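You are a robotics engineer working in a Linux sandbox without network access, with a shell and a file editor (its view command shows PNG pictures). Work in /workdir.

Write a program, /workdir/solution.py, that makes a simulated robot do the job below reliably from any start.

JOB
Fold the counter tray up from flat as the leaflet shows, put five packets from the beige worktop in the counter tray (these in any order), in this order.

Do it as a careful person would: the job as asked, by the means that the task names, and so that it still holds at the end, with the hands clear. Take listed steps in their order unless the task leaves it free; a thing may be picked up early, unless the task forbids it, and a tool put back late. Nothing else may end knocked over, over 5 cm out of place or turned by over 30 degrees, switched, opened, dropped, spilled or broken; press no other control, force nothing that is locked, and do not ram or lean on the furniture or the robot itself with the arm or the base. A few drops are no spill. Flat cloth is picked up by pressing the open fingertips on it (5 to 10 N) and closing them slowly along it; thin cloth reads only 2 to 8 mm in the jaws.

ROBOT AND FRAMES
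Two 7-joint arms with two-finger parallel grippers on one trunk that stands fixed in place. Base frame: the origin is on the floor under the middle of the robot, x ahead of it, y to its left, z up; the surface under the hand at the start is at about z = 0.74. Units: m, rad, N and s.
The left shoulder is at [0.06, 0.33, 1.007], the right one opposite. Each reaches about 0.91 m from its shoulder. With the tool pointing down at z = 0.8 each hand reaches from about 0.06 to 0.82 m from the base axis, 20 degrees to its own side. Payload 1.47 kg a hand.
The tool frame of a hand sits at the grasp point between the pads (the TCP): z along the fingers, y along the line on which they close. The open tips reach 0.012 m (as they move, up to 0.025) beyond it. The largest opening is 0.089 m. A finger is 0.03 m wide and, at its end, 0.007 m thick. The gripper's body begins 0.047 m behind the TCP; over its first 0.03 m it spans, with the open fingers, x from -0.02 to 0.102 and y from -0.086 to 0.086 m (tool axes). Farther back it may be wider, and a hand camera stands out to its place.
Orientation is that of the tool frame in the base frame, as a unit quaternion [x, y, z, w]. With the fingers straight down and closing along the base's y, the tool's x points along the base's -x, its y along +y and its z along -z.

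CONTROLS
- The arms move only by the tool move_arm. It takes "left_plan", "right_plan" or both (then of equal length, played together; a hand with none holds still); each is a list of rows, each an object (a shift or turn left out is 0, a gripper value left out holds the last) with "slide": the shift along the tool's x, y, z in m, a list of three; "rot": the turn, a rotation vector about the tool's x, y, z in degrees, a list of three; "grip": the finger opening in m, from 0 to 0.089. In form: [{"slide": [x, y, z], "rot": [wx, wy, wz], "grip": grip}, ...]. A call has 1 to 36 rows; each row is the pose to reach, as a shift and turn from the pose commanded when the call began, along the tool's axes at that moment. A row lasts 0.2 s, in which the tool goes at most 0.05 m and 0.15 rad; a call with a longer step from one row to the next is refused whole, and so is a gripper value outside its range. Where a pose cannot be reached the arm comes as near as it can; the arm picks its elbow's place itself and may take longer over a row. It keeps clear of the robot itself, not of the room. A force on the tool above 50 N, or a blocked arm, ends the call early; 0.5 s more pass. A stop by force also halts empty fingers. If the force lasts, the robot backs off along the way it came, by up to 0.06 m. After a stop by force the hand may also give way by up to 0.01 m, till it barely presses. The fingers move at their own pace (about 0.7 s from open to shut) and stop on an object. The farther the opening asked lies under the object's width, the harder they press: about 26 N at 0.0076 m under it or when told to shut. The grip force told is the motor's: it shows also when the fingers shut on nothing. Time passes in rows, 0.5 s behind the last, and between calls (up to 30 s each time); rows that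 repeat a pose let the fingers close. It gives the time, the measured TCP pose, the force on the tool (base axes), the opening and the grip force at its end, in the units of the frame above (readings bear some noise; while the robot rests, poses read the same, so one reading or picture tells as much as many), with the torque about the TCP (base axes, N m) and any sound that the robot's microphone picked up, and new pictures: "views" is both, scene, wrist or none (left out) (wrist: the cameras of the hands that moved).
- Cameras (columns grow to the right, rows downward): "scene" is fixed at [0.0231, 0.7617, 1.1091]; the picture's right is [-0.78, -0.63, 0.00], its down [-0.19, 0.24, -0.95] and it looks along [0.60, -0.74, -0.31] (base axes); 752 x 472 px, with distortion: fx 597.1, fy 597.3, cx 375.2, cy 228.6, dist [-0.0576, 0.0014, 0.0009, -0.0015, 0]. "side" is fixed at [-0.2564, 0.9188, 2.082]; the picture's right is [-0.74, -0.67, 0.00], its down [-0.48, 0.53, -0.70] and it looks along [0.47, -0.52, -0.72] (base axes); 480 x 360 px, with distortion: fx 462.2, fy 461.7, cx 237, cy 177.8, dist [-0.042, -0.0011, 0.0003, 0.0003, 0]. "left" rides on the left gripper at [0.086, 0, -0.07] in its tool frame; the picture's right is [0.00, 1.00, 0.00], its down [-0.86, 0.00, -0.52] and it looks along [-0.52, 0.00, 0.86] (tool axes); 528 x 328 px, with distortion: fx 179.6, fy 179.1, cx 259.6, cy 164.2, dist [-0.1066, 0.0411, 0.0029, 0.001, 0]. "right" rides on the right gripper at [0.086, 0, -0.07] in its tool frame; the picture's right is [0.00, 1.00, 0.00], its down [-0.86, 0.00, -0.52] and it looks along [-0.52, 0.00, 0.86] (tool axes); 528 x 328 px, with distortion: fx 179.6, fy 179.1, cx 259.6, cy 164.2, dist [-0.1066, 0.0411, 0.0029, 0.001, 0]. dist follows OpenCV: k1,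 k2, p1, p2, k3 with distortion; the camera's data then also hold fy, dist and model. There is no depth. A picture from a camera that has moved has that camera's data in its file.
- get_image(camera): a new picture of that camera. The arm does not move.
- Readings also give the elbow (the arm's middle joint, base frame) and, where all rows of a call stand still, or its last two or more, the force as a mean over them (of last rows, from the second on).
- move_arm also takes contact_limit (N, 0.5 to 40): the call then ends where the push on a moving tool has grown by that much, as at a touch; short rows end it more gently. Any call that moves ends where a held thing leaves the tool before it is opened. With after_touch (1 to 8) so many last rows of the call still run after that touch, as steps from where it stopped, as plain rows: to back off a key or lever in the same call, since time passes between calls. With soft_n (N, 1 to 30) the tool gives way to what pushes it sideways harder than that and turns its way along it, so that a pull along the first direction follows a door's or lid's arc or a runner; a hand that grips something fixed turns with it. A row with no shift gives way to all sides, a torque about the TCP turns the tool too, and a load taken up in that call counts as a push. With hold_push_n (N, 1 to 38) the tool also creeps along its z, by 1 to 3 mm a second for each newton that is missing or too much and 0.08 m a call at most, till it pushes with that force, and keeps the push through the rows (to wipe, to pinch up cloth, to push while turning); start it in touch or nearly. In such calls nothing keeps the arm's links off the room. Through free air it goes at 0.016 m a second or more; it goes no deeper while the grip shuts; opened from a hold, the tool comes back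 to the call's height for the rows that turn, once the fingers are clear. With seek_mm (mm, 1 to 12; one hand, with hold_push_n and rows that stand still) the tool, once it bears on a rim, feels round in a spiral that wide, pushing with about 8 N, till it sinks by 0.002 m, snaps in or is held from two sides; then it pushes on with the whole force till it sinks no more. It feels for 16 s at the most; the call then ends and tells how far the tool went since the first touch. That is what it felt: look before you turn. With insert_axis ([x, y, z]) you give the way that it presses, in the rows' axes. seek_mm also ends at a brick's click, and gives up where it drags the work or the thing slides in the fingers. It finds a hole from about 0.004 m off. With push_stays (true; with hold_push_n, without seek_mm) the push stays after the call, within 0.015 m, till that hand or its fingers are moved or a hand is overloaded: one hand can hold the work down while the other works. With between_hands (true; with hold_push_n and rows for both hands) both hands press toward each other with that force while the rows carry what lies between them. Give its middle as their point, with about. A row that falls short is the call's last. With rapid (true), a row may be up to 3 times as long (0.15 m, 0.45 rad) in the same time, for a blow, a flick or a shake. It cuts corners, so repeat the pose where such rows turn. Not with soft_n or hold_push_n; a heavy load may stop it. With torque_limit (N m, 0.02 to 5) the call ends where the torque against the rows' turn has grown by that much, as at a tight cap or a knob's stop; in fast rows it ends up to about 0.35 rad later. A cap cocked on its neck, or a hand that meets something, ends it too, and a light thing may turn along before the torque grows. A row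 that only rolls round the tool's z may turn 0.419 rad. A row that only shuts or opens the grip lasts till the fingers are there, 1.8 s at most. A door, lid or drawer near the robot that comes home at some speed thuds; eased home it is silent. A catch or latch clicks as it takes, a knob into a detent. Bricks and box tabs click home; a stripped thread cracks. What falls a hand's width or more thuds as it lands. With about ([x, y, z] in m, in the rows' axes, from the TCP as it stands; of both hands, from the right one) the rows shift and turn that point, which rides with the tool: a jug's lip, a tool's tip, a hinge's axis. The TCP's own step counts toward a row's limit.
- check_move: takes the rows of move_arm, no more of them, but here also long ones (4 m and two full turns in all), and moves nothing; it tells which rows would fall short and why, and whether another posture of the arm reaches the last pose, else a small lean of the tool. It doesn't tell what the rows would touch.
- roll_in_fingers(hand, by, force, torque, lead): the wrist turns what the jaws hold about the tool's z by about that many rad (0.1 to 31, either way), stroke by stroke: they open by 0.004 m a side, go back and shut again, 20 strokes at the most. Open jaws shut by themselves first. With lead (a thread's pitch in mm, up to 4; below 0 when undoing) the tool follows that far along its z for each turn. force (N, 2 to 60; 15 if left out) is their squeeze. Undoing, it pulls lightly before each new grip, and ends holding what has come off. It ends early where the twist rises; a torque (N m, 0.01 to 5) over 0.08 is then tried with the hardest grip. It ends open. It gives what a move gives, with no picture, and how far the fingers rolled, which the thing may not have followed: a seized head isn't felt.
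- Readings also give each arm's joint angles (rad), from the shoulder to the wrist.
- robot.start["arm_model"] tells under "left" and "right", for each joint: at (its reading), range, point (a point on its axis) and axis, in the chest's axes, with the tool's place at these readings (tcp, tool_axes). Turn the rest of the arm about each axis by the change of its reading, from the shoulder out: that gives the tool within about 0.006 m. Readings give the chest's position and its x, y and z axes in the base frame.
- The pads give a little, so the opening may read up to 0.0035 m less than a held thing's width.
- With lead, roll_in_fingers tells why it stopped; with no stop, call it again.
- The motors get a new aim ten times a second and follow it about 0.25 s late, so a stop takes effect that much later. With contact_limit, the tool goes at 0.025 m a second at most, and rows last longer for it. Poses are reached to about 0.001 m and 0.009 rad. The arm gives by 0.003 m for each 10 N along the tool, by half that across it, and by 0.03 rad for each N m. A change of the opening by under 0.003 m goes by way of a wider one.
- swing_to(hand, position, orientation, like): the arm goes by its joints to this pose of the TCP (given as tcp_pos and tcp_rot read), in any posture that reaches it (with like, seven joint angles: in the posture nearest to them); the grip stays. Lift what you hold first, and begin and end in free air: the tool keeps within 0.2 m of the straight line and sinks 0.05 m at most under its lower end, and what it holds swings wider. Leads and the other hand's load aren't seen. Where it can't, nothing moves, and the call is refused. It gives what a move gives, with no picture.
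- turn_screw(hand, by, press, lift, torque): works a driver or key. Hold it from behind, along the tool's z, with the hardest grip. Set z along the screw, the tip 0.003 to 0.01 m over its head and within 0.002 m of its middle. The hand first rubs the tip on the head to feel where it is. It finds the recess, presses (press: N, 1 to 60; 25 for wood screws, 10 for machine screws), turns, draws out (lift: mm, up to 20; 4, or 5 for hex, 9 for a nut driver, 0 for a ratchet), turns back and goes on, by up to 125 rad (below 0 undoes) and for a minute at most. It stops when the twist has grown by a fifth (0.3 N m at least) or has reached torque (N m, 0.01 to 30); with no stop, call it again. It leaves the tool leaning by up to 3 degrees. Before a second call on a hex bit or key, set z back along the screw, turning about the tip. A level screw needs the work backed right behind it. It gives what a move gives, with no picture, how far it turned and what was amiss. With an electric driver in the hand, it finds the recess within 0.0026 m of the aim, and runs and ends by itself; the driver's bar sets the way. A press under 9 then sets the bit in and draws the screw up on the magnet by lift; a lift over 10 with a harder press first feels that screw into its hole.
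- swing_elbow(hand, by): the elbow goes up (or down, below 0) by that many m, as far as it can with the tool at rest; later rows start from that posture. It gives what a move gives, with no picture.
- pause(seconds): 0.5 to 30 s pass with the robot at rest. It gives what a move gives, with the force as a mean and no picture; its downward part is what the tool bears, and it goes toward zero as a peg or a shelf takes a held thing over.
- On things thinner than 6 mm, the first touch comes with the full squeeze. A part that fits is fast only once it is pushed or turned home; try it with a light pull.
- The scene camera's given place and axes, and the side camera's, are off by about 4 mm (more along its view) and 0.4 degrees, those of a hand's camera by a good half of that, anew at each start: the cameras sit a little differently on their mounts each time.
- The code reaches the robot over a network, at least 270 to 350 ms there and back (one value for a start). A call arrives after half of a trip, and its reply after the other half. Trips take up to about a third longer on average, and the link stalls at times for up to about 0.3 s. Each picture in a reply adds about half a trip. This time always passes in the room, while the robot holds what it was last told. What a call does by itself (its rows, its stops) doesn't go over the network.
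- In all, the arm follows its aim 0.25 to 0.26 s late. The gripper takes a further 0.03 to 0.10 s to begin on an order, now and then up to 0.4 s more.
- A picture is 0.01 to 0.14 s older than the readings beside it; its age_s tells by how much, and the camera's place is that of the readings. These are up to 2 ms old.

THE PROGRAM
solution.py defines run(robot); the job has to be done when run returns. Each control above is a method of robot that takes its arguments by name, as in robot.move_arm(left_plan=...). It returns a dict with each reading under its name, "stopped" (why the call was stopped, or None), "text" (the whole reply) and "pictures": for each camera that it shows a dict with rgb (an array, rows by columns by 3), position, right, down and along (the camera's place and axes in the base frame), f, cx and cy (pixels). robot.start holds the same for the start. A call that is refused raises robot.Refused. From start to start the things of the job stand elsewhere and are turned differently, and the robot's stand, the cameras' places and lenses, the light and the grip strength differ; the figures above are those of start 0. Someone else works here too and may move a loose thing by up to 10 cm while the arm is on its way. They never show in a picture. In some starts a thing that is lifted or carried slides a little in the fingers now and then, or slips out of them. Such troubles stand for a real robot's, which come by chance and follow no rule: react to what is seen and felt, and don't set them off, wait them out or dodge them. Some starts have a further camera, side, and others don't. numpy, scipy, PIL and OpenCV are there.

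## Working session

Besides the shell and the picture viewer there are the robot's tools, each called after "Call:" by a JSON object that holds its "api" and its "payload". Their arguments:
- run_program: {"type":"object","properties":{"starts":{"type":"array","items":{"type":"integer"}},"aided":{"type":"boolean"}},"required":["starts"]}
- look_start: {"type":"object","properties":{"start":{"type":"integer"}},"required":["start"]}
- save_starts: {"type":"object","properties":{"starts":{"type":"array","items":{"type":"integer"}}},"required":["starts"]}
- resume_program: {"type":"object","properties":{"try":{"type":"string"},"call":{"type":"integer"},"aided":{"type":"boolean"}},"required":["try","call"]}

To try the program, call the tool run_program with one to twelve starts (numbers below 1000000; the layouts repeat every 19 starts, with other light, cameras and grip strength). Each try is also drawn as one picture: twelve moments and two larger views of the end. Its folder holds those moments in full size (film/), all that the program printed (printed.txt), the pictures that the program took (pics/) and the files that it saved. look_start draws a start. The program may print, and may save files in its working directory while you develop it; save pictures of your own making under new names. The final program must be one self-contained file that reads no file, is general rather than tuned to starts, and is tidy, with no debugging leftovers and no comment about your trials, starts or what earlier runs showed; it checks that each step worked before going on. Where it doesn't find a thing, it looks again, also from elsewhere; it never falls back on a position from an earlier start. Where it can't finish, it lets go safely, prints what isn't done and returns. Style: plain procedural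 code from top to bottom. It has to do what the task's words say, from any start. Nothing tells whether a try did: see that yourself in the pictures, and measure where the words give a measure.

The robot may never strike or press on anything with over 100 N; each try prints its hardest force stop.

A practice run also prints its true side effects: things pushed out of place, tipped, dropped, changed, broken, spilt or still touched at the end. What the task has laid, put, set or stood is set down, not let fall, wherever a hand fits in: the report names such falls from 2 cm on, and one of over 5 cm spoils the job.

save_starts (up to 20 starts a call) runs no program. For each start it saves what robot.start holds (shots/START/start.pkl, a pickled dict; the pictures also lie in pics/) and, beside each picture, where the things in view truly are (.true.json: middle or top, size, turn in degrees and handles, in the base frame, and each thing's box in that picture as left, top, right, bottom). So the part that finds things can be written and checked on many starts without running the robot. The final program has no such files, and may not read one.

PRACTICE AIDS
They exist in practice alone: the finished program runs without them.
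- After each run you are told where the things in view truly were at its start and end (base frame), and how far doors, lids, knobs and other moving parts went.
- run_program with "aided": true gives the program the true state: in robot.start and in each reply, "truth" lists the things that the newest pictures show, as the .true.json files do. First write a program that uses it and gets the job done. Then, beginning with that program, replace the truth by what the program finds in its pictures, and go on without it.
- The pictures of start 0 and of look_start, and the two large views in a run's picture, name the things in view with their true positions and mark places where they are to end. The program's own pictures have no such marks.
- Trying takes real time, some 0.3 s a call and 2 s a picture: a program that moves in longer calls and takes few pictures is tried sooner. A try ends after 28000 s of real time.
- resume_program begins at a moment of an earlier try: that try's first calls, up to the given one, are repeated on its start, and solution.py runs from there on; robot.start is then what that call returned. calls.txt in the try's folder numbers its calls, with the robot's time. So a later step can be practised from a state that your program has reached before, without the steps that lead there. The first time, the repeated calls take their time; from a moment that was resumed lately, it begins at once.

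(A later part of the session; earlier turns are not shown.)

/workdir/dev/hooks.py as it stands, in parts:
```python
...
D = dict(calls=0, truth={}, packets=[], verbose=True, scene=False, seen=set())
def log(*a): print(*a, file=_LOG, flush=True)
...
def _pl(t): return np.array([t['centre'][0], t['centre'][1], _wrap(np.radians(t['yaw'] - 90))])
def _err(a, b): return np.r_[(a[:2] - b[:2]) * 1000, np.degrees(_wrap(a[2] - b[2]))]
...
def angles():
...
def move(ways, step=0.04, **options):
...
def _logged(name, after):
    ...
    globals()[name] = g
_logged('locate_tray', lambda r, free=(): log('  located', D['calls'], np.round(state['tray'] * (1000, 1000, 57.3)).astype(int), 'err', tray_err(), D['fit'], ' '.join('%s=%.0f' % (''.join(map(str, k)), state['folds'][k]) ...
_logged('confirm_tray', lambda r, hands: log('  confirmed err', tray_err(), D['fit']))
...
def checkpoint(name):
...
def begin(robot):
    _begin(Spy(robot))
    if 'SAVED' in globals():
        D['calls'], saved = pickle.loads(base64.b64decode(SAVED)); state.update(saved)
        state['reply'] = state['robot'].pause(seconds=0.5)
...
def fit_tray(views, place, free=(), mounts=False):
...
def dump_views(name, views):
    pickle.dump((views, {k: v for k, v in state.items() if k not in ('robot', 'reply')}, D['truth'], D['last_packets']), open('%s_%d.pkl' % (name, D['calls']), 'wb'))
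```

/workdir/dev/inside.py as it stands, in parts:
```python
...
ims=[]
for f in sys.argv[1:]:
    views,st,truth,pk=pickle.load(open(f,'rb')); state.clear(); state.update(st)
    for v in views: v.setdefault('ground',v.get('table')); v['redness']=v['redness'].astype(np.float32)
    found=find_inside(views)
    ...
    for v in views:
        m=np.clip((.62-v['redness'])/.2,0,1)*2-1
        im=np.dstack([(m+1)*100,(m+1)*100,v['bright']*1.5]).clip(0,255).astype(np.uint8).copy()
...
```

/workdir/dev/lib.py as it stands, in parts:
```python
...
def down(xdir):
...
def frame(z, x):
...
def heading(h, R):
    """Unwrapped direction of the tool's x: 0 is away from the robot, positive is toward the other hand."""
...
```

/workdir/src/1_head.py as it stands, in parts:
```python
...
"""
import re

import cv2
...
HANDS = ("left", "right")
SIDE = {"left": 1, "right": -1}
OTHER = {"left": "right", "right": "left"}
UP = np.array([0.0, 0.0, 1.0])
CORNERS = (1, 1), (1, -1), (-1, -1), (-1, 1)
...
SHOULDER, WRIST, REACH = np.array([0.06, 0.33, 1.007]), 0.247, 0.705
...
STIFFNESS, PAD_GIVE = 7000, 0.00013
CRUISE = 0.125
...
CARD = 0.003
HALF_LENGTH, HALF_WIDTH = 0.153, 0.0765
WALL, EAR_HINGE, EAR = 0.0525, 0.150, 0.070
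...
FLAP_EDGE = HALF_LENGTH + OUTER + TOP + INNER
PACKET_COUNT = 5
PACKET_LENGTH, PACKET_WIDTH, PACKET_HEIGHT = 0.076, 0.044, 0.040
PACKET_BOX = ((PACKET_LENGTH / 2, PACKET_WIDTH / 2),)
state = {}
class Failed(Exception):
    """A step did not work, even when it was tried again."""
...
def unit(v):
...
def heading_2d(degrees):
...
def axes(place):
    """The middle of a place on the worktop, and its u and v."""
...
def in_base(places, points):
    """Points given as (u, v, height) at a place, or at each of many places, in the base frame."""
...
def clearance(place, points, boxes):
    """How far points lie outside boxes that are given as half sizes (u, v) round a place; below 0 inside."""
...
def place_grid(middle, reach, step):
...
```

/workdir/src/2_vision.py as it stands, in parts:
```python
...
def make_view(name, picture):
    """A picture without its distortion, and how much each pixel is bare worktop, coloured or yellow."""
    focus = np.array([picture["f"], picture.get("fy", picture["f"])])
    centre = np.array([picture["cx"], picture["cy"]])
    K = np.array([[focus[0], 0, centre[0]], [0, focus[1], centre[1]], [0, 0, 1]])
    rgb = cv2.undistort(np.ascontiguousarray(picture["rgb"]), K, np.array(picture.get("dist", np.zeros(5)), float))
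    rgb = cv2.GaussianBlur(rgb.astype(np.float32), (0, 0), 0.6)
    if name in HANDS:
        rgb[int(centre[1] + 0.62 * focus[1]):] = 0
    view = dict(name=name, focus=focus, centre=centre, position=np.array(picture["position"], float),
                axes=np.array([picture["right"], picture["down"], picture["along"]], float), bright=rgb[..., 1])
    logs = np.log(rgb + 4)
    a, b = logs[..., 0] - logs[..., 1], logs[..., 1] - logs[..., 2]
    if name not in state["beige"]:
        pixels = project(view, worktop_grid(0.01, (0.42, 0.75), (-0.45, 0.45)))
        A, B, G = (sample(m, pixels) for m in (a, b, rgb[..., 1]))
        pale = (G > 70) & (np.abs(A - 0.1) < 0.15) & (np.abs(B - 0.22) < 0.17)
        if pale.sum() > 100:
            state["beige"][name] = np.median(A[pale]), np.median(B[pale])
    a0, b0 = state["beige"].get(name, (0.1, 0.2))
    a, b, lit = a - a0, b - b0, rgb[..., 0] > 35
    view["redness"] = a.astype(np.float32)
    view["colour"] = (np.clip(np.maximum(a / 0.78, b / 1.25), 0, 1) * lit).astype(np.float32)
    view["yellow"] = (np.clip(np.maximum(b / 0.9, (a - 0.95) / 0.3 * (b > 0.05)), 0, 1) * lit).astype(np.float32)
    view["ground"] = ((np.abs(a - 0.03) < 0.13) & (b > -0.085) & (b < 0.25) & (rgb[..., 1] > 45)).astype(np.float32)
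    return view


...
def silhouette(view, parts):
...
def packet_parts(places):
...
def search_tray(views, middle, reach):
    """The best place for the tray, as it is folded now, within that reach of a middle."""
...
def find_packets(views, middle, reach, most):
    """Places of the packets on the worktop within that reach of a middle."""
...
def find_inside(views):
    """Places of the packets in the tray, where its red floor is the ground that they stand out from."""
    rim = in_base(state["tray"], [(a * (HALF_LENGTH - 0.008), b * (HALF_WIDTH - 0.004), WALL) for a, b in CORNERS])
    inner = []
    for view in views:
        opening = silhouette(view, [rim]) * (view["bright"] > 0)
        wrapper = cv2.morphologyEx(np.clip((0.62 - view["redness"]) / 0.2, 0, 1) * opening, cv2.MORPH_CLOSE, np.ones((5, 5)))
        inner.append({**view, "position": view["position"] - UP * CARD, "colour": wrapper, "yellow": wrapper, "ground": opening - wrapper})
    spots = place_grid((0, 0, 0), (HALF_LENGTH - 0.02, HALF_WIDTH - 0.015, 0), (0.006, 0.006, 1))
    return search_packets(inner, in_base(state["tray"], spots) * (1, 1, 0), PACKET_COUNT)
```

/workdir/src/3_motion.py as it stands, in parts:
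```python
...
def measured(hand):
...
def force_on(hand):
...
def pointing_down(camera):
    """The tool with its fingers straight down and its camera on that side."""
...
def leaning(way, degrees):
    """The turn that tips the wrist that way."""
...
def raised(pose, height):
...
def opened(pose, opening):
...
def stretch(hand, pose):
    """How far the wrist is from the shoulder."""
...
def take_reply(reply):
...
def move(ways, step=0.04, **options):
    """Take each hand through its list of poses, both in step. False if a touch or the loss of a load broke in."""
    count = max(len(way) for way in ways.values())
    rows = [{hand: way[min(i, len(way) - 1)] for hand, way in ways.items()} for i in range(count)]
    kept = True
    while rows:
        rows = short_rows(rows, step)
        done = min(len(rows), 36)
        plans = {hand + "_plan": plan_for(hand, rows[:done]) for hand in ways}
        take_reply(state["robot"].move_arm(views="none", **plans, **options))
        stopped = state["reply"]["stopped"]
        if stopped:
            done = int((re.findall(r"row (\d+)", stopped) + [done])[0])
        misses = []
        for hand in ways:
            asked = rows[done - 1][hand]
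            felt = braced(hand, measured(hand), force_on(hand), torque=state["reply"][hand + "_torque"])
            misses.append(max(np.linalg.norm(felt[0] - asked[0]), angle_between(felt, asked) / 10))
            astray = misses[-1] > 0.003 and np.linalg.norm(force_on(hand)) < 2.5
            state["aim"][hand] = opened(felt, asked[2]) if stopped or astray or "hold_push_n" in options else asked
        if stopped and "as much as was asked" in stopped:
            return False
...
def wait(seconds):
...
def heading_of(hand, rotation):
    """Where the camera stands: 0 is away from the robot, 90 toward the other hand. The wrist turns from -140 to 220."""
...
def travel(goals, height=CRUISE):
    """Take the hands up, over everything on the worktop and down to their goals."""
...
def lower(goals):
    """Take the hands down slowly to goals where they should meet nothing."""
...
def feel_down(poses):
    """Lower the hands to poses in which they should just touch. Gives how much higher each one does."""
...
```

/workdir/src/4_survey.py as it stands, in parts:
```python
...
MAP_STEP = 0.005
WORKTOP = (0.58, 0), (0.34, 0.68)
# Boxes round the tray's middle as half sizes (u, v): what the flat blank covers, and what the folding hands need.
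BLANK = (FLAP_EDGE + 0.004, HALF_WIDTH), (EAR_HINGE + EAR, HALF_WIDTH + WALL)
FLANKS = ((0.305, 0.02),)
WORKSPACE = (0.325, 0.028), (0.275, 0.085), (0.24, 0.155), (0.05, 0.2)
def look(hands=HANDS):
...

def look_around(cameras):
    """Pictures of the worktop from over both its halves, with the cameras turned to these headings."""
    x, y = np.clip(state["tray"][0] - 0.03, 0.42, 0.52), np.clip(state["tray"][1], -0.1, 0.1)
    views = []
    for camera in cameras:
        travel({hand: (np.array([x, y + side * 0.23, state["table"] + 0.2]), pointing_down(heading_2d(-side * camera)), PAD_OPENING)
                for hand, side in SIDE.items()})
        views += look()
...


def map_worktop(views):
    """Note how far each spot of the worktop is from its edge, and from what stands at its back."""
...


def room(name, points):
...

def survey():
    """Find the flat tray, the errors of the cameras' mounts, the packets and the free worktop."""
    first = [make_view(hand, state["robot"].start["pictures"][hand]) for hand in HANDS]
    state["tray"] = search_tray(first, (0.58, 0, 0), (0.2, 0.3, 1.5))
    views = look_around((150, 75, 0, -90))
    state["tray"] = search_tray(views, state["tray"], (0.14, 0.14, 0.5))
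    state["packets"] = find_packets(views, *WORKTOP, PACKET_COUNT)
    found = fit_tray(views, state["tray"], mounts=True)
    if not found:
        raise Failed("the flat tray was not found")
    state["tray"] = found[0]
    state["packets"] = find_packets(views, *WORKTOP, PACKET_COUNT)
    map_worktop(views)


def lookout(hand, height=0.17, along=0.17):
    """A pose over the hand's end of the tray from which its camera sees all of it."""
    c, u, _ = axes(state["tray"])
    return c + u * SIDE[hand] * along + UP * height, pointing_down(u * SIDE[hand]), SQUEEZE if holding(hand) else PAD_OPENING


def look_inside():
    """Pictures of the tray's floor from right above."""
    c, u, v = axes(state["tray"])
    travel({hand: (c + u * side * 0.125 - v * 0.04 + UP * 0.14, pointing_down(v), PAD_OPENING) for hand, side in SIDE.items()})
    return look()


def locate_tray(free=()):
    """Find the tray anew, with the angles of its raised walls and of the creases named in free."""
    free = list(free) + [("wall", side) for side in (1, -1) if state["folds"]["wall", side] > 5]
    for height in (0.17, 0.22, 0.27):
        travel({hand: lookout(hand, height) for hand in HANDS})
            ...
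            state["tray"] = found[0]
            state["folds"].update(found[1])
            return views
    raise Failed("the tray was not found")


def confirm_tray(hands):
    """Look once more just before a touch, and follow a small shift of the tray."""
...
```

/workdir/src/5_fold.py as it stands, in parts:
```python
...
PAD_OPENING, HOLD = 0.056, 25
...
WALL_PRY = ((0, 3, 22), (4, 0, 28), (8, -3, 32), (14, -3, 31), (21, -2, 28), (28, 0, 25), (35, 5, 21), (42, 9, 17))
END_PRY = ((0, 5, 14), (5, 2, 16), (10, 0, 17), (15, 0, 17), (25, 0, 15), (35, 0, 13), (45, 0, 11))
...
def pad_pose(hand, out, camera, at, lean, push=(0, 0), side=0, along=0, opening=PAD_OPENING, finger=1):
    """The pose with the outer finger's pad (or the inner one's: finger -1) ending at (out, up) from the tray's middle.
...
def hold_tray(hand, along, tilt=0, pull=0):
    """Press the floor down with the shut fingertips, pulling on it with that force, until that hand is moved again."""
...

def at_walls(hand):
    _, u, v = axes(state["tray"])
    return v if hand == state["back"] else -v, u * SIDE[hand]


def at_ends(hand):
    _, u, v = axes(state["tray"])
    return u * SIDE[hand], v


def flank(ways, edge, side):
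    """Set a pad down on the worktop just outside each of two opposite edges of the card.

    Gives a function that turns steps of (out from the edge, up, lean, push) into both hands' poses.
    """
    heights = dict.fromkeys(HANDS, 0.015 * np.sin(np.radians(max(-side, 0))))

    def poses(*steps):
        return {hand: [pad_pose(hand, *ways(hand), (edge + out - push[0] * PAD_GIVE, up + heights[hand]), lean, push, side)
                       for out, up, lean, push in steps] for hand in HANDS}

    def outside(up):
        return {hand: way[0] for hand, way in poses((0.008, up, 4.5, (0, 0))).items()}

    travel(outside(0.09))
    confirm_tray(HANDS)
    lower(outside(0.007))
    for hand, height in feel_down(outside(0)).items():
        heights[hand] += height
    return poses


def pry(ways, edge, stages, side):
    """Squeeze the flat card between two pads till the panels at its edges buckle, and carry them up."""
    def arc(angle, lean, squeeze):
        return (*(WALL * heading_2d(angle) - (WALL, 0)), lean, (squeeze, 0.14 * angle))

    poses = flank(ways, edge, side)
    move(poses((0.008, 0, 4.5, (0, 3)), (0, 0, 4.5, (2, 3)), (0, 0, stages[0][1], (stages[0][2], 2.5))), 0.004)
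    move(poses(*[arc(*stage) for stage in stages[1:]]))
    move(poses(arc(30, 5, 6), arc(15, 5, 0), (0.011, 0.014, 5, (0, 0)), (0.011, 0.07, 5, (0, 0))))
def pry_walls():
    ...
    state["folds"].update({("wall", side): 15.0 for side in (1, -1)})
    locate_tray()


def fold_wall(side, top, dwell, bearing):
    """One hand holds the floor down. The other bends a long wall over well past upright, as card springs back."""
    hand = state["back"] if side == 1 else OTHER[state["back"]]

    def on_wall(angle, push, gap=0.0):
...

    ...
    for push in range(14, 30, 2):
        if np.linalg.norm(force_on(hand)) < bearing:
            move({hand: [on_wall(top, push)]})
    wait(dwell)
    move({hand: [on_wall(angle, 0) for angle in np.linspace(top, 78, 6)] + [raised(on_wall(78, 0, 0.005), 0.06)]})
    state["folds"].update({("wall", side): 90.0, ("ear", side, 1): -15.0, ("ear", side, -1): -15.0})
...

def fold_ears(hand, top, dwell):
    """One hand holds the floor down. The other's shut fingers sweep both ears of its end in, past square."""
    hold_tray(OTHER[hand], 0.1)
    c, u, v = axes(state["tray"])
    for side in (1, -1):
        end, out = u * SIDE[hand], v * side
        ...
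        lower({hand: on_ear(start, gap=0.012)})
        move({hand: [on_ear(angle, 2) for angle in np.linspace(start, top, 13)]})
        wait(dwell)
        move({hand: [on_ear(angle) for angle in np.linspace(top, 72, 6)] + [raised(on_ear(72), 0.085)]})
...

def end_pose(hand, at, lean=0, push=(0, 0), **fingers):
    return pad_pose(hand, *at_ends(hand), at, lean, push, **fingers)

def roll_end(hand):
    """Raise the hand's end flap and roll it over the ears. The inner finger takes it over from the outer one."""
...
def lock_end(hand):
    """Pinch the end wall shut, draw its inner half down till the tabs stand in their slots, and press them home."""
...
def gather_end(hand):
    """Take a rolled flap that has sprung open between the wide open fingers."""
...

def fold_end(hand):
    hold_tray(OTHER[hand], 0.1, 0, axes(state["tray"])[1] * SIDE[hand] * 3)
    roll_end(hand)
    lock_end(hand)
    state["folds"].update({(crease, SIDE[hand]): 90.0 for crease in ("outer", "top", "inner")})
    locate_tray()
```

View /workdir/tmp/a.png

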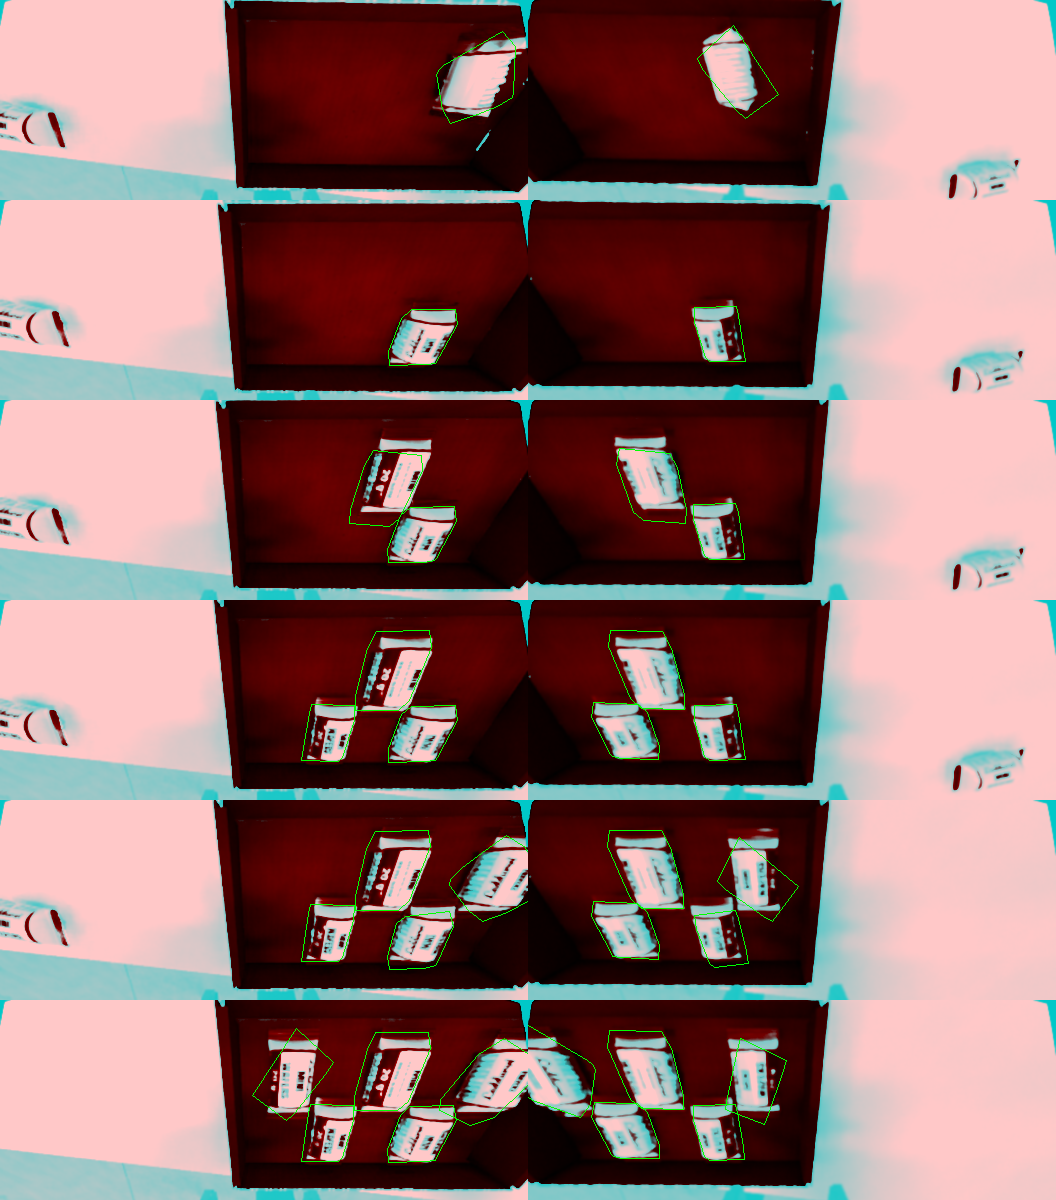

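```bash
cd /workdir; cat > tmp/col.py <<'E'
import sys,pickle,glob
exec(open('/workdir/src/1_head.py').read()+open('/workdir/src/2_vision.py').read())
np.set_printoptions(precision=2,suppress=True,linewidth=200)
views,st,truth,pk=pickle.load(open('runs/062_start2/inside_310.pkl','rb')); state.update(st)
rim = in_base(state["tray"], [(a * (HALF_LENGTH - 0.008), b * (HALF_WIDTH - 0.004), WALL) for a, b in CORNERS])
for v in views:
    v['ground']=v['table']; m=(silhouette(v,[rim])>0)&(v['bright']>0)
    H,_,_=np.histogram2d(v['redness'][m],v['red'][m],[np.arange(.4,1.9,.1),np.arange(20,261,30)])
    print(v['name'],'median red',np.median(v['red'][m]),'table',np.median(v['red'][v['table']>0]),np.percentile(v['red'][m],95))
    for a,r in zip(np.arange(.4,1.9,.1),H): print('%.1f'%a,r.astype(int))
E
python3 tmp/col.py
```

```text
left median red 124.80929 table 229.99786 250.45226
0.4 [  0   8 146 212 496 710 449 115]
0.5 [  1  11 255 324 365 452 282  51]
0.6 [  10  225 1815 1525  330  350  163   28]
0.7 [   8  745 3022 3093 3385  339  129    5]
0.8 [  29 1170 2325 1380 2775  290  137    1]
0.9 [ 54 768 804 187 171 276 104   0]
1.0 [ 126 1398 1167  123  197  194   90    0]
1.1 [ 269 2443 1913   88  200  336   83    0]
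1.2 [ 203 1488  441   52   87  490  177    0]
1.3 [119 202   4  23  84 234 118   0]
1.4 [ 36  62  38   0  21 180  13   0]
1.5 [ 4 50  1  0  4 88  0  0]
1.6 [ 1 15  0  0  0  0  0  0]
1.7 [ 1 11  0  0  0  0  0  0]
right median red 102.599304 table 181.35916 209.71759
0.4 [   0  145  169  460 1326  384    0    0]
0.5 [  3 168 328 363 925 124   0   0]
0.6 [  6 717 913 294 556  18   0   0]
0.7 [  12 1976 3600 2783  398   22    0    0]
0.8 [ 207 2680 2666 3617  291    8    0    0]
0.9 [ 281 1794  284  282  287   15    0    0]
1.0 [ 496 1642  181  130  371    0    0    0]
1.1 [ 546 2060  176   70  324    1    0    0]
1.2 [683 601  52  34 228  19   0   0]
1.3 [383 142  18  47  47   0   0   0]
1.4 [456 601   0  46  31   0   0   0]
1.5 [411 999   0  66  24   0   0   0]
1.6 [21 52  0  2  2  0  0  0]
1.7 [0 4 0 0 0 0 0 0]
```

```bash
cd /workdir; python3 - <<'E'
s=open('src/2_vision.py').read()
s=s.replace('''    view["redness"] = a.astype(np.float32)
''','''    view["wrapper"] = np.maximum(np.clip((0.65 - a) / 0.2, 0, 1), (a > 0.97) & (rgb[..., 0] > 0.5 * np.percentile(rgb[..., 0], 90))).astype(np.float32)
''').replace('''np.clip((0.62 - view["redness"]) / 0.2, 0, 1) * opening''','''view["wrapper"] * opening''')
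open('src/2_vision.py','w').write(s)
s=open('dev/inside.py').read()
s=s.replace("v['redness']=v['redness'].astype(np.float32)","v.setdefault('wrapper',np.maximum(np.clip((.65-v['redness'])/.2,0,1),(v['redness']>.97)&(v['red']>.5*np.percentile(v['red'],90))).astype(np.float32) if 'red' in v else 0)").replace("m=np.clip((.62-v['redness'])/.2,0,1)*2-1","m=v['wrapper']*2-1")
open('dev/inside.py','w').write(s)
E
python3 dev/inside.py runs/052_start2/inside_220.pkl runs/062_start2/inside_*.pkl
```

```text
runs/052_start2/inside_220.pkl 1 of 1 [-7. -4.  2.]
runs/062_start2/inside_245.pkl 1 of 1 [0. 3. 2.]
runs/062_start2/inside_262.pkl 2 of 2 [ 1. -2.  0.] [-2.  3.  0.]
runs/062_start2/inside_278.pkl 3 of 3 [ 1. -1. -0.] [ 0. -3.  0.] [-2.  3. -0.]
runs/062_start2/inside_294.pkl 4 of 4 [-0. -3. -0.] [ 1. -2. -1.] [-2.  3.  0.] [-0. -1.  1.]
runs/062_start2/inside_310.pkl 5 of 5 [ 1. -2. -0.] [ 0. -3.  1.] [-2.  3. -0.] [-1.  3.  1.] [-2.  1.  0.]
```

```bash
cd /workdir; rm -rf src_bak2; cp -r src src_bak2; python3 - <<'E'
import re
# ---------------- survey
s=open('src/4_survey.py').read()
a=s.index('def look_around('); b=s.index('def map_worktop(')
s=s[:a]+'''def look_around(ahead, apart, height):
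    """Pictures of the worktop to all sides, from two points that are that far ahead of the tray and to its sides."""
    x, y = np.clip(state["tray"][0] - 0.03, 0.42, 0.52) + ahead, np.clip(state["tray"][1], -0.1, 0.1)
    views = []
    for camera in (150, 75, 0, -90):
        travel({hand: (np.array([x, y + side * apart, state["table"] + height]), pointing_down(heading_2d(-side * camera)), PAD_OPENING)
                for hand, side in SIDE.items()})
        views += look()
    return views


'''+s[b:]
a=s.index('def survey('); b=s.index('def lookout(')
s=s[:a]+'''def survey():
    """Find the flat tray, the errors of the cameras' mounts, the packets and the free worktop."""
    first = [make_view(hand, state["robot"].start["pictures"][hand]) for hand in HANDS]
    state["tray"] = search_tray(first, (0.58, 0, 0), (0.2, 0.3, 1.5))
    for i, stand in enumerate(STANDS):
        views = look_around(*stand)
        state["tray"] = search_tray(views, state["tray"], (0.14 + 0.08 * i, 0.14 + 0.08 * i, 0.5 + 0.5 * i))
        state["packets"] = find_packets(views, *WORKTOP, PACKET_COUNT)
        found = fit_tray(views, state["tray"], mounts=True)
        if found:
            state["tray"] = found[0]
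            state["packets"] = find_packets(views, *WORKTOP, PACKET_COUNT)
            if len(state["packets"]) == PACKET_COUNT or stand == STANDS[-1]:
                return map_worktop(views)
    raise Failed("the flat tray was not found")


'''+s[b:]
s=s.replace('''WORKTOP = (0.58, 0), (0.34, 0.68)
''','''WORKTOP = (0.58, 0), (0.34, 0.68)
STANDS = (0, 0.23, 0.2), (0.08, 0.34, 0.2), (0.06, 0.2, 0.28)
''')
a=s.index('def look_inside('); b=s.index('def locate_tray(')
s=s[:a]+'''def look_inside():
    """Find the packets in the tray from right above it."""
    c, u, v = axes(state["tray"])
    travel({hand: (c + u * side * 0.125 - v * 0.04 + UP * 0.14, pointing_down(v), PAD_OPENING) for hand, side in SIDE.items()})
    state["inside"] = find_inside(look())


'''+s[b:]
s=s.replace('''            state["folds"].update(found[1])
            return views
''','''            state["folds"].update(found[1])
            return
''')
s+='''

def take_stock():
    """Find the tray and every packet anew."""
    locate_tray()
    if min(state["folds"]["top", end] for end in (1, -1)) > 45:
        look_inside()
    missing, views = PACKET_COUNT - len(state["inside"]), []
    state["packets"] = []
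    for stand in STANDS:
        if len(state["packets"]) < missing:
            views = look_around(*stand)
            found = find_packets(views, *WORKTOP, missing)
            state["packets"] += [a for a in found if all(np.linalg.norm((a - b)[:2]) > 0.03 for b in state["packets"])]
    del state["packets"][missing:]
'''
s=s.replace('''    missing, views = PACKET_COUNT - len(state["inside"]), []
''','''    missing = PACKET_COUNT - len(state["inside"])
''').replace('''            views = look_around(*stand)
            found = find_packets(views, *WORKTOP, missing)
''','''            found = find_packets(look_around(*stand), *WORKTOP, missing)
''')
open('src/4_survey.py','w').write(s)

# ---------------- fold
s=open('src/5_fold.py').read()
a=s.index('def at_walls('); b=s.index('def fold_wall(')
s=s[:a]+'''def at_walls(hand):
    """The way out over the hand's long wall, the side for its camera and how far out the wall's edge is."""
    _, u, v = axes(state["tray"])
    return v if hand == state["back"] else -v, u * SIDE[hand], HALF_WIDTH + WALL + 0.001


def at_ends(hand):
    """The same for the hand's end."""
    _, u, v = axes(state["tray"])
    rolled = state["folds"]["top", SIDE[hand]] > 45
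    return u * SIDE[hand], v, HALF_LENGTH + CARD if rolled else FLAP_EDGE - 0.0005


def flank(at, side):
    """Set a pad down on the worktop just outside each of two opposite edges of the card.

    Gives a function that turns steps of (out from the edge, up, lean, push) into both hands' poses.
    """
    heights = dict.fromkeys(HANDS, 0.015 * np.sin(np.radians(max(-side, 0))))

    def poses(*steps):
        return {hand: [pad_pose(hand, *at(hand)[:2], (at(hand)[2] + out - push[0] * PAD_GIVE, up + heights[hand]), lean, push, side)
                       for out, up, lean, push in steps] for hand in HANDS}

    def outside(up):
        return {hand: way[0] for hand, way in poses((0.008, up, 4.5, (0, 0))).items()}

    travel(outside(0.09))
    confirm_tray(HANDS)
    lower(outside(0.007))
    for hand, height in feel_down(outside(0)).items():
        heights[hand] += height
    return poses


def pry(at, stages, side, creases):
    """Squeeze the flat card between two pads till the panels at its edges buckle, so that a finger can get under them."""
    def arc(angle, lean, squeeze):
        return (*(WALL * heading_2d(angle) - (WALL, 0)), lean, (squeeze, 0.14 * angle))

    poses = flank(at, side)
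    move(poses((0.008, 0, 4.5, (0, 3)), (0, 0, 4.5, (2, 3)), (0, 0, stages[0][1], (stages[0][2], 2.5))), 0.004)
    move(poses(*[arc(*stage) for stage in stages[1:]]))
    move(poses(arc(30, 5, 6), arc(15, 5, 0), (0.011, 0.014, 5, (0, 0)), (0.011, 0.07, 5, (0, 0))))
    state["folds"].update(dict.fromkeys(creases, 12.0))
    locate_tray(creases)
    if min(state["folds"][crease] for crease in creases) < 5:
        raise Failed("an edge of the card stayed flat")


def pry_walls():
    pry(at_walls, WALL_PRY, 6, [("wall", 1), ("wall", -1)])


def pry_ends():
    pry(at_ends, END_PRY, 0, [("inner", 1), ("inner", -1)])


'''+s[b:]
s=s.replace('''def fold_wall(side, top, dwell, bearing):
    """One hand holds the floor down. The other bends a long wall over well past upright, as card springs back."""
    hand = state["back"] if side == 1 else OTHER[state["back"]]
''','''def bend_wall(side, dwell):
    """One hand holds the floor down. The other bends a long wall over well past upright, as card springs back."""
    hand, top = state["back"] if side == 1 else OTHER[state["back"]], 148
''').replace('''< bearing:''','''< 18:''')
s=s.replace('''def fold_ears(hand, top, dwell):
    """One hand holds the floor down. The other's shut fingers sweep both ears of its end in, past square."""
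    hold_tray(OTHER[hand], 0.1)
    c, u, v = axes(state["tray"])
''','''def fold_wall(side):
    for dwell in (30, 60, 120):
        bend_wall(side, dwell)
        if state["folds"]["wall", side] > 84:
            return
    if state["folds"]["wall", side] < 78:
        raise Failed("a long wall did not stay up")


def fold_ears(hand):
    """One hand holds the floor down. The other's shut fingers sweep both ears of its end in, past square."""
    hold_tray(OTHER[hand], 0.1)
    c, u, v = axes(state["tray"])
    ears, top = [("ear", side, SIDE[hand]) for side in (1, -1)], 152
''').replace("        wait(dwell)\n        move({hand: [on_ear","        wait(5)\n        move({hand: [on_ear")
a=s.index('''    locate_tray()


def pry_ends():
    pry(at_ends, FLAP'''); b=s.index('def end_pose(')
s=s[:a]+'''    locate_tray(ears)
    if min(state["folds"][ear] for ear in ears) < 55:
        raise Failed("an ear did not stay in")


'''+s[b:]
s=s.replace("pad_pose(hand, *at_ends(hand), at, lean","pad_pose(hand, *at_ends(hand)[:2], at, lean")
a=s.index('def fold_end(')
s=s[:a]+'''def fold_end(hand):
    """One hand holds the floor down. The other rolls its end over and locks it: each of the two tabs has to click."""
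    end = SIDE[hand]
    hold_tray(OTHER[hand], 0.1, 0, axes(state["tray"])[1] * end * 3)
    for _ in range(3):
        clicks = state["clicks"]
        if state["folds"]["top", end] < 45:
            roll_end(hand)
        else:
            gather_end(hand)
        state["folds"].update({(crease, end): 90.0 for crease in ("outer", "top", "inner")})
        state["folds"].update({("ear", side, end): 90.0 for side in (1, -1)})
        lock_end(hand)
        state["locked"][hand] += state["clicks"] - clicks
        if state["locked"][hand] >= 2:
            return locate_tray()
    raise Failed("the tabs did not click")
'''
open('src/5_fold.py','w').write(s)
s=open('src/4_survey.py').read()
s=s.replace('''    free = list(free) + [("wall", side) for side in (1, -1) if state["folds"]["wall", side] > 5]
''','''    free = sorted({*free, *[("wall", side) for side in (1, -1) if state["folds"]["wall", side] > 5]})
''')
open('src/4_survey.py','w').write(s)
E
cat > src/6_packets.py <<'E'

# ---------------------------------------------------------------- packets, and room to work

GRASP_HEIGHT, GRASP_OPENING, SQUEEZE, CARRY = 0.031, 0.066, 0.030, 0.105
FINGER_BOX = ((0.015, PACKET_WIDTH / 2 + 0.012),)
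# Packets lie crosswise in the tray and in a zigzag, which leaves room for the fingers: places from its middle.
ZIGZAG = np.array([(0.028 * (-1) ** abs(i), 0.048 * i, np.pi / 2) for i in range(-2, 3)])


def box_points(box):
    return place_grid((0, 0, 0), (*box, 0), (box[0] / 3, box[1] / 3, 1))


def hand_for(place):
    return "left" if place[1] > state["tray"][1] else "right"


def grasp_at(hand, place, heading=-45):
    """The pose that closes across a packet, with the camera nearest that heading. Far off, the wrist leans back."""
    c, u, _ = axes(place)
    camera = min((u, -u), key=lambda way: abs(heading_of(hand, pointing_down(way)) - heading))
    home = (SHOULDER * (1, SIDE[hand], 1) - c) * (1, 1, 0)
    for lean in range(0, 36, 5):
        pose = c + UP * GRASP_HEIGHT, leaning(home, lean) @ pointing_down(camera), GRASP_OPENING
        if stretch(hand, raised(pose, CRUISE - GRASP_HEIGHT)) < REACH:
            break
    return pose


def is_far(place):
    return grasp_at(hand_for(place), place)[1][2, 2] > -0.99


def by_its_ends(place):
    """Whether a packet lies so near the tray or another packet that the fingers have more room at its ends."""
    def finger_room(u, v):
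        points = in_base(place, box_points((u, v)))
        others = [other for other in state["packets"] if np.linalg.norm((other - place)[:2]) > 0.025]
        return min([clearance(state["tray"], points, [(HALF_LENGTH + 0.01, HALF_WIDTH + 0.015)]).min()]
                   + [clearance(other, points, PACKET_BOX).min() for other in others])

    return finger_room(0.015, 0.042) < min(0, finger_room(0.052, 0.015))


def holding(hand):
    return measured(hand)[2] > SQUEEZE and state["reply"][hand + "_gripper_force"] > 3


def pick(hand, place):
    """Look at the packet from right above it, follow it if it has moved, and grip it. Gives where it lay."""
    for _ in range(4):
        travel({hand: raised(grasp_at(hand, place), CRUISE - GRASP_HEIGHT)})
        views = look([hand])
        found = find_packets(views, place[:2], (0.025, 0.025), 1)
        if not found:
            break
        shift, place = np.linalg.norm((found[0] - place)[:2]), found[0]
        if shift < 0.02:
            grasp = grasp_at(hand, place, heading_of(hand, measured(hand)[1]))
            if by_its_ends(place):
                grasp = opened(grasp_at(hand, place + (0, 0, np.pi / 2)), 0.089)
            travel({hand: raised(grasp, 0.06)})
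            lower({hand: grasp})
            move({hand: [opened(grasp, SQUEEZE)] * 2})
            if not holding(hand):
                raise Failed("the fingers closed on no packet")
            state["taken"] = grasp
            return place
    raise Failed("a packet was not where it had been seen")


def set_down(hand, goal, slack=0.018):
    """Carry the held packet to the goal, lower it till it bears on something, and let go."""
    goal = opened(goal, SQUEEZE)
    travel({hand: raised(goal, CARRY - GRASP_HEIGHT)}, CARRY)
    if holding(hand):
        move({hand: [raised(goal, -0.005)]}, 0.005, contact_limit=3)
    if not holding(hand):
        raise Failed("a packet slipped out of the fingers")
    if measured(hand)[0][2] > goal[0][2] + slack:
        raise Failed("a packet met something on its way down")
    release = opened(measured(hand), min(measured(hand)[2] + 0.0095, 0.089))
    move({hand: [release] * 2})
    move({hand: [raised(release, CRUISE - GRASP_HEIGHT)]}, 0.02)


def in_the_way(packet, places):
    """Whether a packet lies where the blank slides through these places, or where the hands fold it at the last."""
    hull = packet_parts([packet])[0]
    return clearance(places[-1], hull, WORKSPACE).min() < 0 or any(clearance(place, hull, BLANK + FLANKS).min() < 0.008 for place in places)


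def park(index, places):
    """Move a packet to the nearest free spot within easy reach that is out of the tray's way."""
    packet = state["packets"][index]
    hand = hand_for(packet)
    spots = place_grid(packet, (0.3, 0.3, 0), (0.015, 0.015, 1))
    good = (room("to_edge", spots) > 0.06) & (room("to_back", spots) > 0.08) & (spots[:, 1] * SIDE[hand] > 0.05)
    good &= np.hypot(spots[:, 0] - SHOULDER[0], np.abs(spots[:, 1]) - SHOULDER[1]) < REACH - 0.04
    for other in state["packets"][:index] + state["packets"][index + 1:]:
        good &= np.linalg.norm((spots - other)[:, :2], axis=1) > 0.095
    spots = sorted(spots[good], key=lambda spot: np.linalg.norm(spot - packet))
    nudges = [(0.015 * a, 0.015 * b, 0) for a, b in CORNERS]
    spot = next((spot for spot in spots if not any(in_the_way(spot + nudge, places) for nudge in nudges)), None)
    if spot is None:
        raise Failed("there was no free spot for a packet")
    packet = pick(hand, packet)
    grasp = state["taken"]
    set_down(hand, (grasp[0] + np.r_[(spot - packet)[:2], 0], *grasp[1:]))
    state["packets"][index] = np.r_[spot[:2], packet[2]]
    travel({hand: lookout(hand)})


def shortfall(places, back):
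    """By how much each place misses what folding needs, with that hand at the far wall: at most 0 is good."""
    def at(*points):
        return in_base(places, [(u, v, 0) for u, v in points])[..., :2]

    wrist = at((0.018 * SIDE[back], 0.168))[:, 0] - SHOULDER[:2] * (1, SIDE[back])
    borne = at((0, -0.145), *[(end * u, v) for end in (1, -1) for u, v in ((0.285, 0), (0.153, -0.09))])
    tall = at(*[(u, 0.129) for u in np.linspace(-0.22, 0.22, 7)], (0.26, 0.07), (-0.26, 0.07))
    return np.max([np.hypot(np.linalg.norm(wrist, axis=1), 0.1) - REACH,
                   0.005 - room("to_edge", borne).min(axis=1), 0.06 - room("to_back", tall).min(axis=1),
                   0.45 - places[:, 0], np.abs(places[:, 1]) - 0.15,
                   0.2 * (0.02 - places[:, 2] * SIDE[back]), 0.2 * (np.abs(places[:, 2]) - 0.45)], axis=0)


def working_place():
    """The nearest place where the tray can be folded, and the hand for its far wall there."""
    for hand in HANDS:
        if shortfall(state["tray"][None], hand)[0] <= 0:
            return state["tray"], hand
    places = place_grid((0.55, 0, 0), (0.12, 0.15, 0.45), (0.005, 0.01, 0.025))
    effort = np.linalg.norm((places - state["tray"]) * (1, 1, 0.25), axis=1)
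    cost = np.array([effort + 20 * np.maximum(shortfall(places, hand) + 0.015, 0) for hand in HANDS])
    hand, best = np.unravel_index(np.argmin(cost), cost.shape)
    return places[best], HANDS[hand]


def slide_tray(goal):
    """Take the card lightly between two pads at its ends and slide it to the goal."""
    for lean in range(0, 25, 4):
        if max(stretch(hand, end_pose(hand, (at_ends(hand)[2], 0), 4.5, side=-lean)) for hand in HANDS) < REACH - 0.01:
            break
    poses = flank(at_ends, -lean)
    move(poses((0.008, 0, 4.5, (0, 1)), (0, 0, 4.5, (5, 1))), 0.004)
    for state["tray"] in np.linspace(state["tray"], goal, 4)[1:]:
        move(poses((0, 0.0005, 4.5, (5, 0))), 0.008)
    move(poses((0.008, 0.001, 4.5, (0, 0)), (0.008, 0.07, 4.5, (0, 0))))
    locate_tray()


def make_room():
    """Bring the tray to where both hands can fold it, with no packet in the way."""
    for _ in range(3):
        goal, state["back"] = working_place()
        places = np.linspace(state["tray"], goal, 8)
        for index, packet in enumerate(state["packets"]):
            if in_the_way(packet, places):
                park(index, places)
        locate_tray()
        if np.linalg.norm((goal - state["tray"]) * (1, 1, 0.25)) < 0.012:
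            return
        slide_tray(goal)


def from_tray(slot):
    """A place that is given from the tray's middle, in the base frame."""
    return np.r_[in_base(state["tray"], [(slot[1], slot[0], 0)])[0, :2], state["tray"][2] + slot[2]]


def plan_slots(count):
    """Places from the tray's middle for that many more packets, from right to left, with room for the fingers at each."""
    slots = place_grid((0, 0, np.pi / 4), (0.028, 0.096, np.pi / 4), (0.007, 0.008, np.pi / 4))
    slots = slots[np.abs(slots[:, 2] - np.pi / 4) > 0.1]
    places = np.array([from_tray(slot) for slot in slots])
    points = in_base(places, np.vstack([box_points(box) for box in PACKET_BOX + FINGER_BOX]))

    def overlap(place, boxes):
        return np.maximum(0.002 - clearance(place, points, boxes), 0).sum(axis=1)

    alone = 0.01 * np.linalg.norm((slots[:, None] - ZIGZAG) * (1, 1, 0.01), axis=2).min(axis=1)
    alone += sum(overlap(place, PACKET_BOX) for place in state["inside"])
    paired = np.array([overlap(place, PACKET_BOX + FINGER_BOX) for place in places])
    paired = (paired + paired.T) / 2
    plans = [list(np.argsort(alone)[:count])] + np.random.default_rng(0).integers(len(slots), size=(300, count)).tolist()
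    for plan in plans:
        for _ in range(4 * count):
            plan.pop(0)
            plan.append(np.argmin(alone + paired[plan].sum(axis=0)))
    plan = min(plans, key=lambda plan: alone[plan].sum() + np.triu(paired[plan][:, plan], 1).sum())
    return sorted(slots[plan], key=lambda slot: slot[1])


def stow(hand, packet, slot):
    """Put a packet in the tray."""
    travel({OTHER[hand]: lookout(OTHER[hand], 0.19, 0.26)})
    pick(hand, packet)
    travel({hand: opened(raised(grasp_at(hand, from_tray(slot)), CARRY - GRASP_HEIGHT + CARD), SQUEEZE)}, CARRY)
    if holding(hand):
        confirm_tray(HANDS)
    set_down(hand, raised(grasp_at(hand, from_tray(slot)), CARD))


def fill_tray():
    """Stow the packets from the tray's middle outward, so that none is carried over another, and count them."""
    for index, packet in enumerate(state["packets"]):
        if is_far(packet) or by_its_ends(packet):
            park(index, [state["tray"]])
    slots = plan_slots(PACKET_COUNT - len(state["inside"])) if state["packets"] else []
    state["packets"].sort(key=lambda packet: abs(packet[1] - state["tray"][1]))
    while state["packets"]:
        hand = hand_for(state["packets"][0])
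        count = sum(hand_for(packet) == hand for packet in state["packets"])
        stow(hand, state["packets"][0], slots.pop(count - 1 if hand == "right" else -count))
        state["packets"].pop(0)
    locate_tray()
    look_inside()
    if len(state["inside"]) < PACKET_COUNT:
        raise Failed(f"only {len(state['inside'])} packets were seen in the tray")
E
cat > src/7_main.py <<'E'


# ---------------------------------------------------------------- the job

def begin(robot):
    folds = {("wall", side): 0.0 for side in (1, -1)}
    folds.update({("ear", side, end): 0.0 for side in (1, -1) for end in (1, -1)})
    folds.update({(crease, end): 0.0 for crease in ("outer", "top", "inner") for end in (1, -1)})
    state.update(robot=robot, reply=robot.start, table=0.74, mount={hand: np.zeros(6) for hand in HANDS},
                 beige={}, folds=folds, packets=[], inside=[], clicks=0, locked=dict.fromkeys(HANDS, 0))
    state["aim"] = {hand: measured(hand) for hand in HANDS}


def let_go():
    """Ease every push, put a held packet back where it lay, and lift both hands clear."""
    for hand in HANDS:
        with contextlib.suppress(Failed):
            position, rotation, opening = measured(hand)
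            if np.linalg.norm(force_on(hand)) > 4:
                move({hand: [(position + unit(force_on(hand)) * 0.004, rotation, state["aim"][hand][2])]})
            if holding(hand):
                set_down(hand, state["taken"], CARRY)
            elif opening > CARD and state["reply"][hand + "_gripper_force"] > 3:
                move({hand: [opened(state["aim"][hand], opening + 0.015)] * 2})
    for hand in HANDS:
        with contextlib.suppress(Failed):
            move({hand: [raised(state["aim"][hand], max(state["table"] + CRUISE - measured(hand)[0][2], 0))]}, 0.02)


def persist(step, arguments, tries):
    """Do a step. Where it fails, let go, look at everything anew, clear the way and try again."""
    for attempt in range(tries):
        try:
            if attempt and step is not survey:
                take_stock()
            if attempt and step not in (survey, make_room, fill_tray):
                make_room()
            return step(*arguments)
        except Failed:
            let_go()
            if attempt == tries - 1:
                raise


def run(robot):
    begin(robot)
    steps = (("find the tray", survey, (), 1),
             ("make room", make_room, (), 6),
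             ("lift the edges of the long walls", pry_walls, (), 4),
             ("fold the far wall up", fold_wall, (1,), 3),
             ("fold the near wall up", fold_wall, (-1,), 3),
             ("fold the left ears in", fold_ears, ("left",), 3),
             ("fold the right ears in", fold_ears, ("right",), 3),
             ("lift the edges of the end flaps", pry_ends, (), 4),
             ("roll the left end over and lock it", fold_end, ("left",), 3),
             ("roll the right end over and lock it", fold_end, ("right",), 3),
             ("put five packets in the tray", fill_tray, (), 12))
    for i, (_, step, arguments, tries) in enumerate(steps):
        try:
            persist(step, arguments, tries)
        except Failed as failure:
            print(f"Stopped: {failure}. Not done: {'; '.join(left[0] for left in steps[i:])}.")
            return
    travel({hand: lookout(hand, 0.25, 0.26) for hand in HANDS})
    print("The tray is folded and locked, and five packets lie in it.")
E
python3 - <<'E'
s=open('/workdir/src/1_head.py').read().replace('import re\n','import contextlib\nimport re\n'); open('/workdir/src/1_head.py','w').write(s)
s=open('/workdir/src/3_motion.py').read()
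s=s.replace('''        take_reply(state["robot"].move_arm(views="none", **plans, **options))
''','''        try:
            take_reply(state["robot"].move_arm(views="none", **plans, **options))
        except state["robot"].Refused as refusal:
            raise Failed(f"a move was refused ({refusal})")
''')
open('/workdir/src/3_motion.py','w').write(s)
s=open('/workdir/dev/hooks.py').read()
s+='''
_persist = persist
def persist(step, arguments, tries):
    name = step.__name__ + str(arguments or '')
    D['steps'] = D.get('steps', 0) + 1
    if D['steps'] <= state.get('done_steps', 0): return
    if D['steps'] > D.get('stop_after', 99): raise Failed('dev stop')
    _persist(step, arguments, tries); state['done_steps'] = D['steps']; checkpoint(name + ' ' + angles())
_let_go = let_go
def let_go():
    import traceback; e = sys.exc_info()[1]
    log('FAILED', D['calls'], e, [(f.name, f.lineno) for f in traceback.extract_tb(e.__traceback__)][1:5] if e else '', angles()); state['robot'].get_image(camera='scene'); log('   now', angles()); _let_go()
_find_inside = find_inside
def find_inside(views):
    r = _find_inside(views)
    if D.get('dump_inside', True): dump_views('inside', [{k: (x.astype(np.float16) if getattr(x, 'ndim', 0) == 2 and x.size > 100 else x) for k, x in w.items()} for w in views])
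    log('  inside', len(r), *[np.round(min((_err(q, _pl(t)) for t in D['last_packets']), key=lambda e: np.hypot(*e[:2]))).astype(int) for q in r] if D.get('last_packets') else []); return r
_logged('take_stock', lambda r: log('  stock', len(state['inside']), *[np.round(p * (1000, 1000, 57.3)).astype(int) for p in state['packets']]))
_logged('park', lambda r, i, places: log('  parked', np.round(state['packets'][i] * (1000, 1000, 57.3)).astype(int)))
_logged('working_place', lambda r: log('  working place', np.round(r[0] * (1000, 1000, 57.3)).astype(int), r[1]))
_logged('plan_slots', lambda r, n: log('  slots', *[np.round(p * (1000, 1000, 57.3)).astype(int) for p in r]))
'''
s=s.replace("""for k in free), '||', angles()))""","""for k in sorted({*free, ('wall', 1), ('wall', -1)})), '||', angles()))""")
s=s.replace("D['truth'], D['last_packets'])","D['truth'], D.get('last_packets', []))")
s=s.replace("state.update(saved)","state.update(saved); D['steps'] = 0")
open('/workdir/dev/hooks.py','w').write(s)
E
sed -i "s/views,st,truth,pk=pickle.load(open(f,'rb'));/views,st,truth,pk=pickle.load(open(f,'rb')); views=[{k:(x.astype(np.float32) if getattr(x,'dtype',0)==np.float16 else x) for k,x in w.items()} for w in views];/" dev/inside.py
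: > dev/full.py; sh dev/mk.sh dev/full.py; cat > tmp/slots.py <<'E'
import time
exec(''.join(open('/workdir/src/%s.py'%n).read() for n in ('1_head','2_vision','3_motion','4_survey','5_fold','6_packets')))
np.set_printoptions(precision=0,suppress=True,linewidth=200)
state.update(table=.74,tray=np.array([.5,.02,.2]),inside=[])
t=time.time(); print(np.array(plan_slots(5))*(1000,1000,57.3),time.time()-t)
rng=np.random.default_rng(1); ims=[]
for k in range(16):
    n_placed=rng.integers(0,4); placed=[ZIGZAG[i] for i in (2,1,3)[:n_placed]]
    ins=[from_tray(s) for s in placed]
    for j in range(1+(k>=12)):
      for _ in range(1000):
        s=from_tray(np.array([rng.uniform(-.05,.05),rng.uniform(-.12,.12),rng.uniform(0,np.pi)])); P=in_base(s,box_points(PACKET_BOX[0]))
        if clearance(state['tray'],P,[(.1445,.075)]).max()<0 and all(clearance(o,P,PACKET_BOX).min()>0 for o in ins): ins.append(s); break
    state['inside']=ins; sl=plan_slots(5-len(ins)) if len(ins)<5 else []
    im=np.zeros((170,310,3),np.uint8)
    def draw(p,box,col):
        c,u,v=axes(state['tray']); Q=in_base(p,[(a*box[0],b*box[1],0) for a,b in CORNERS])-c
        cv2.polylines(im,[np.round(np.c_[Q@u,Q@v]*1000+(155,85)).astype(np.int32)],True,col,1)
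    draw(state['tray'],(.1445,.075),(0,0,255))
    for p in ins: draw(p,PACKET_BOX[0],(0,255,255))
    for s in sl: draw(from_tray(s),PACKET_BOX[0],(0,255,0)); draw(from_tray(s),FINGER_BOX[0],(255,150,0))
    ims.append(im)
cv2.imwrite('/workdir/tmp/a.png',np.vstack([np.hstack(ims[i:i+4]) for i in range(0,16,4)]))
E
python3 tmp/slots.py
```

```text
[[ 28. -96.  90.]
 [-28. -48.  90.]
 [ 28.   0.  90.]
 [-28.  48.  90.]
 [ 28.  96.  90.]] 0.46420717239379883
```

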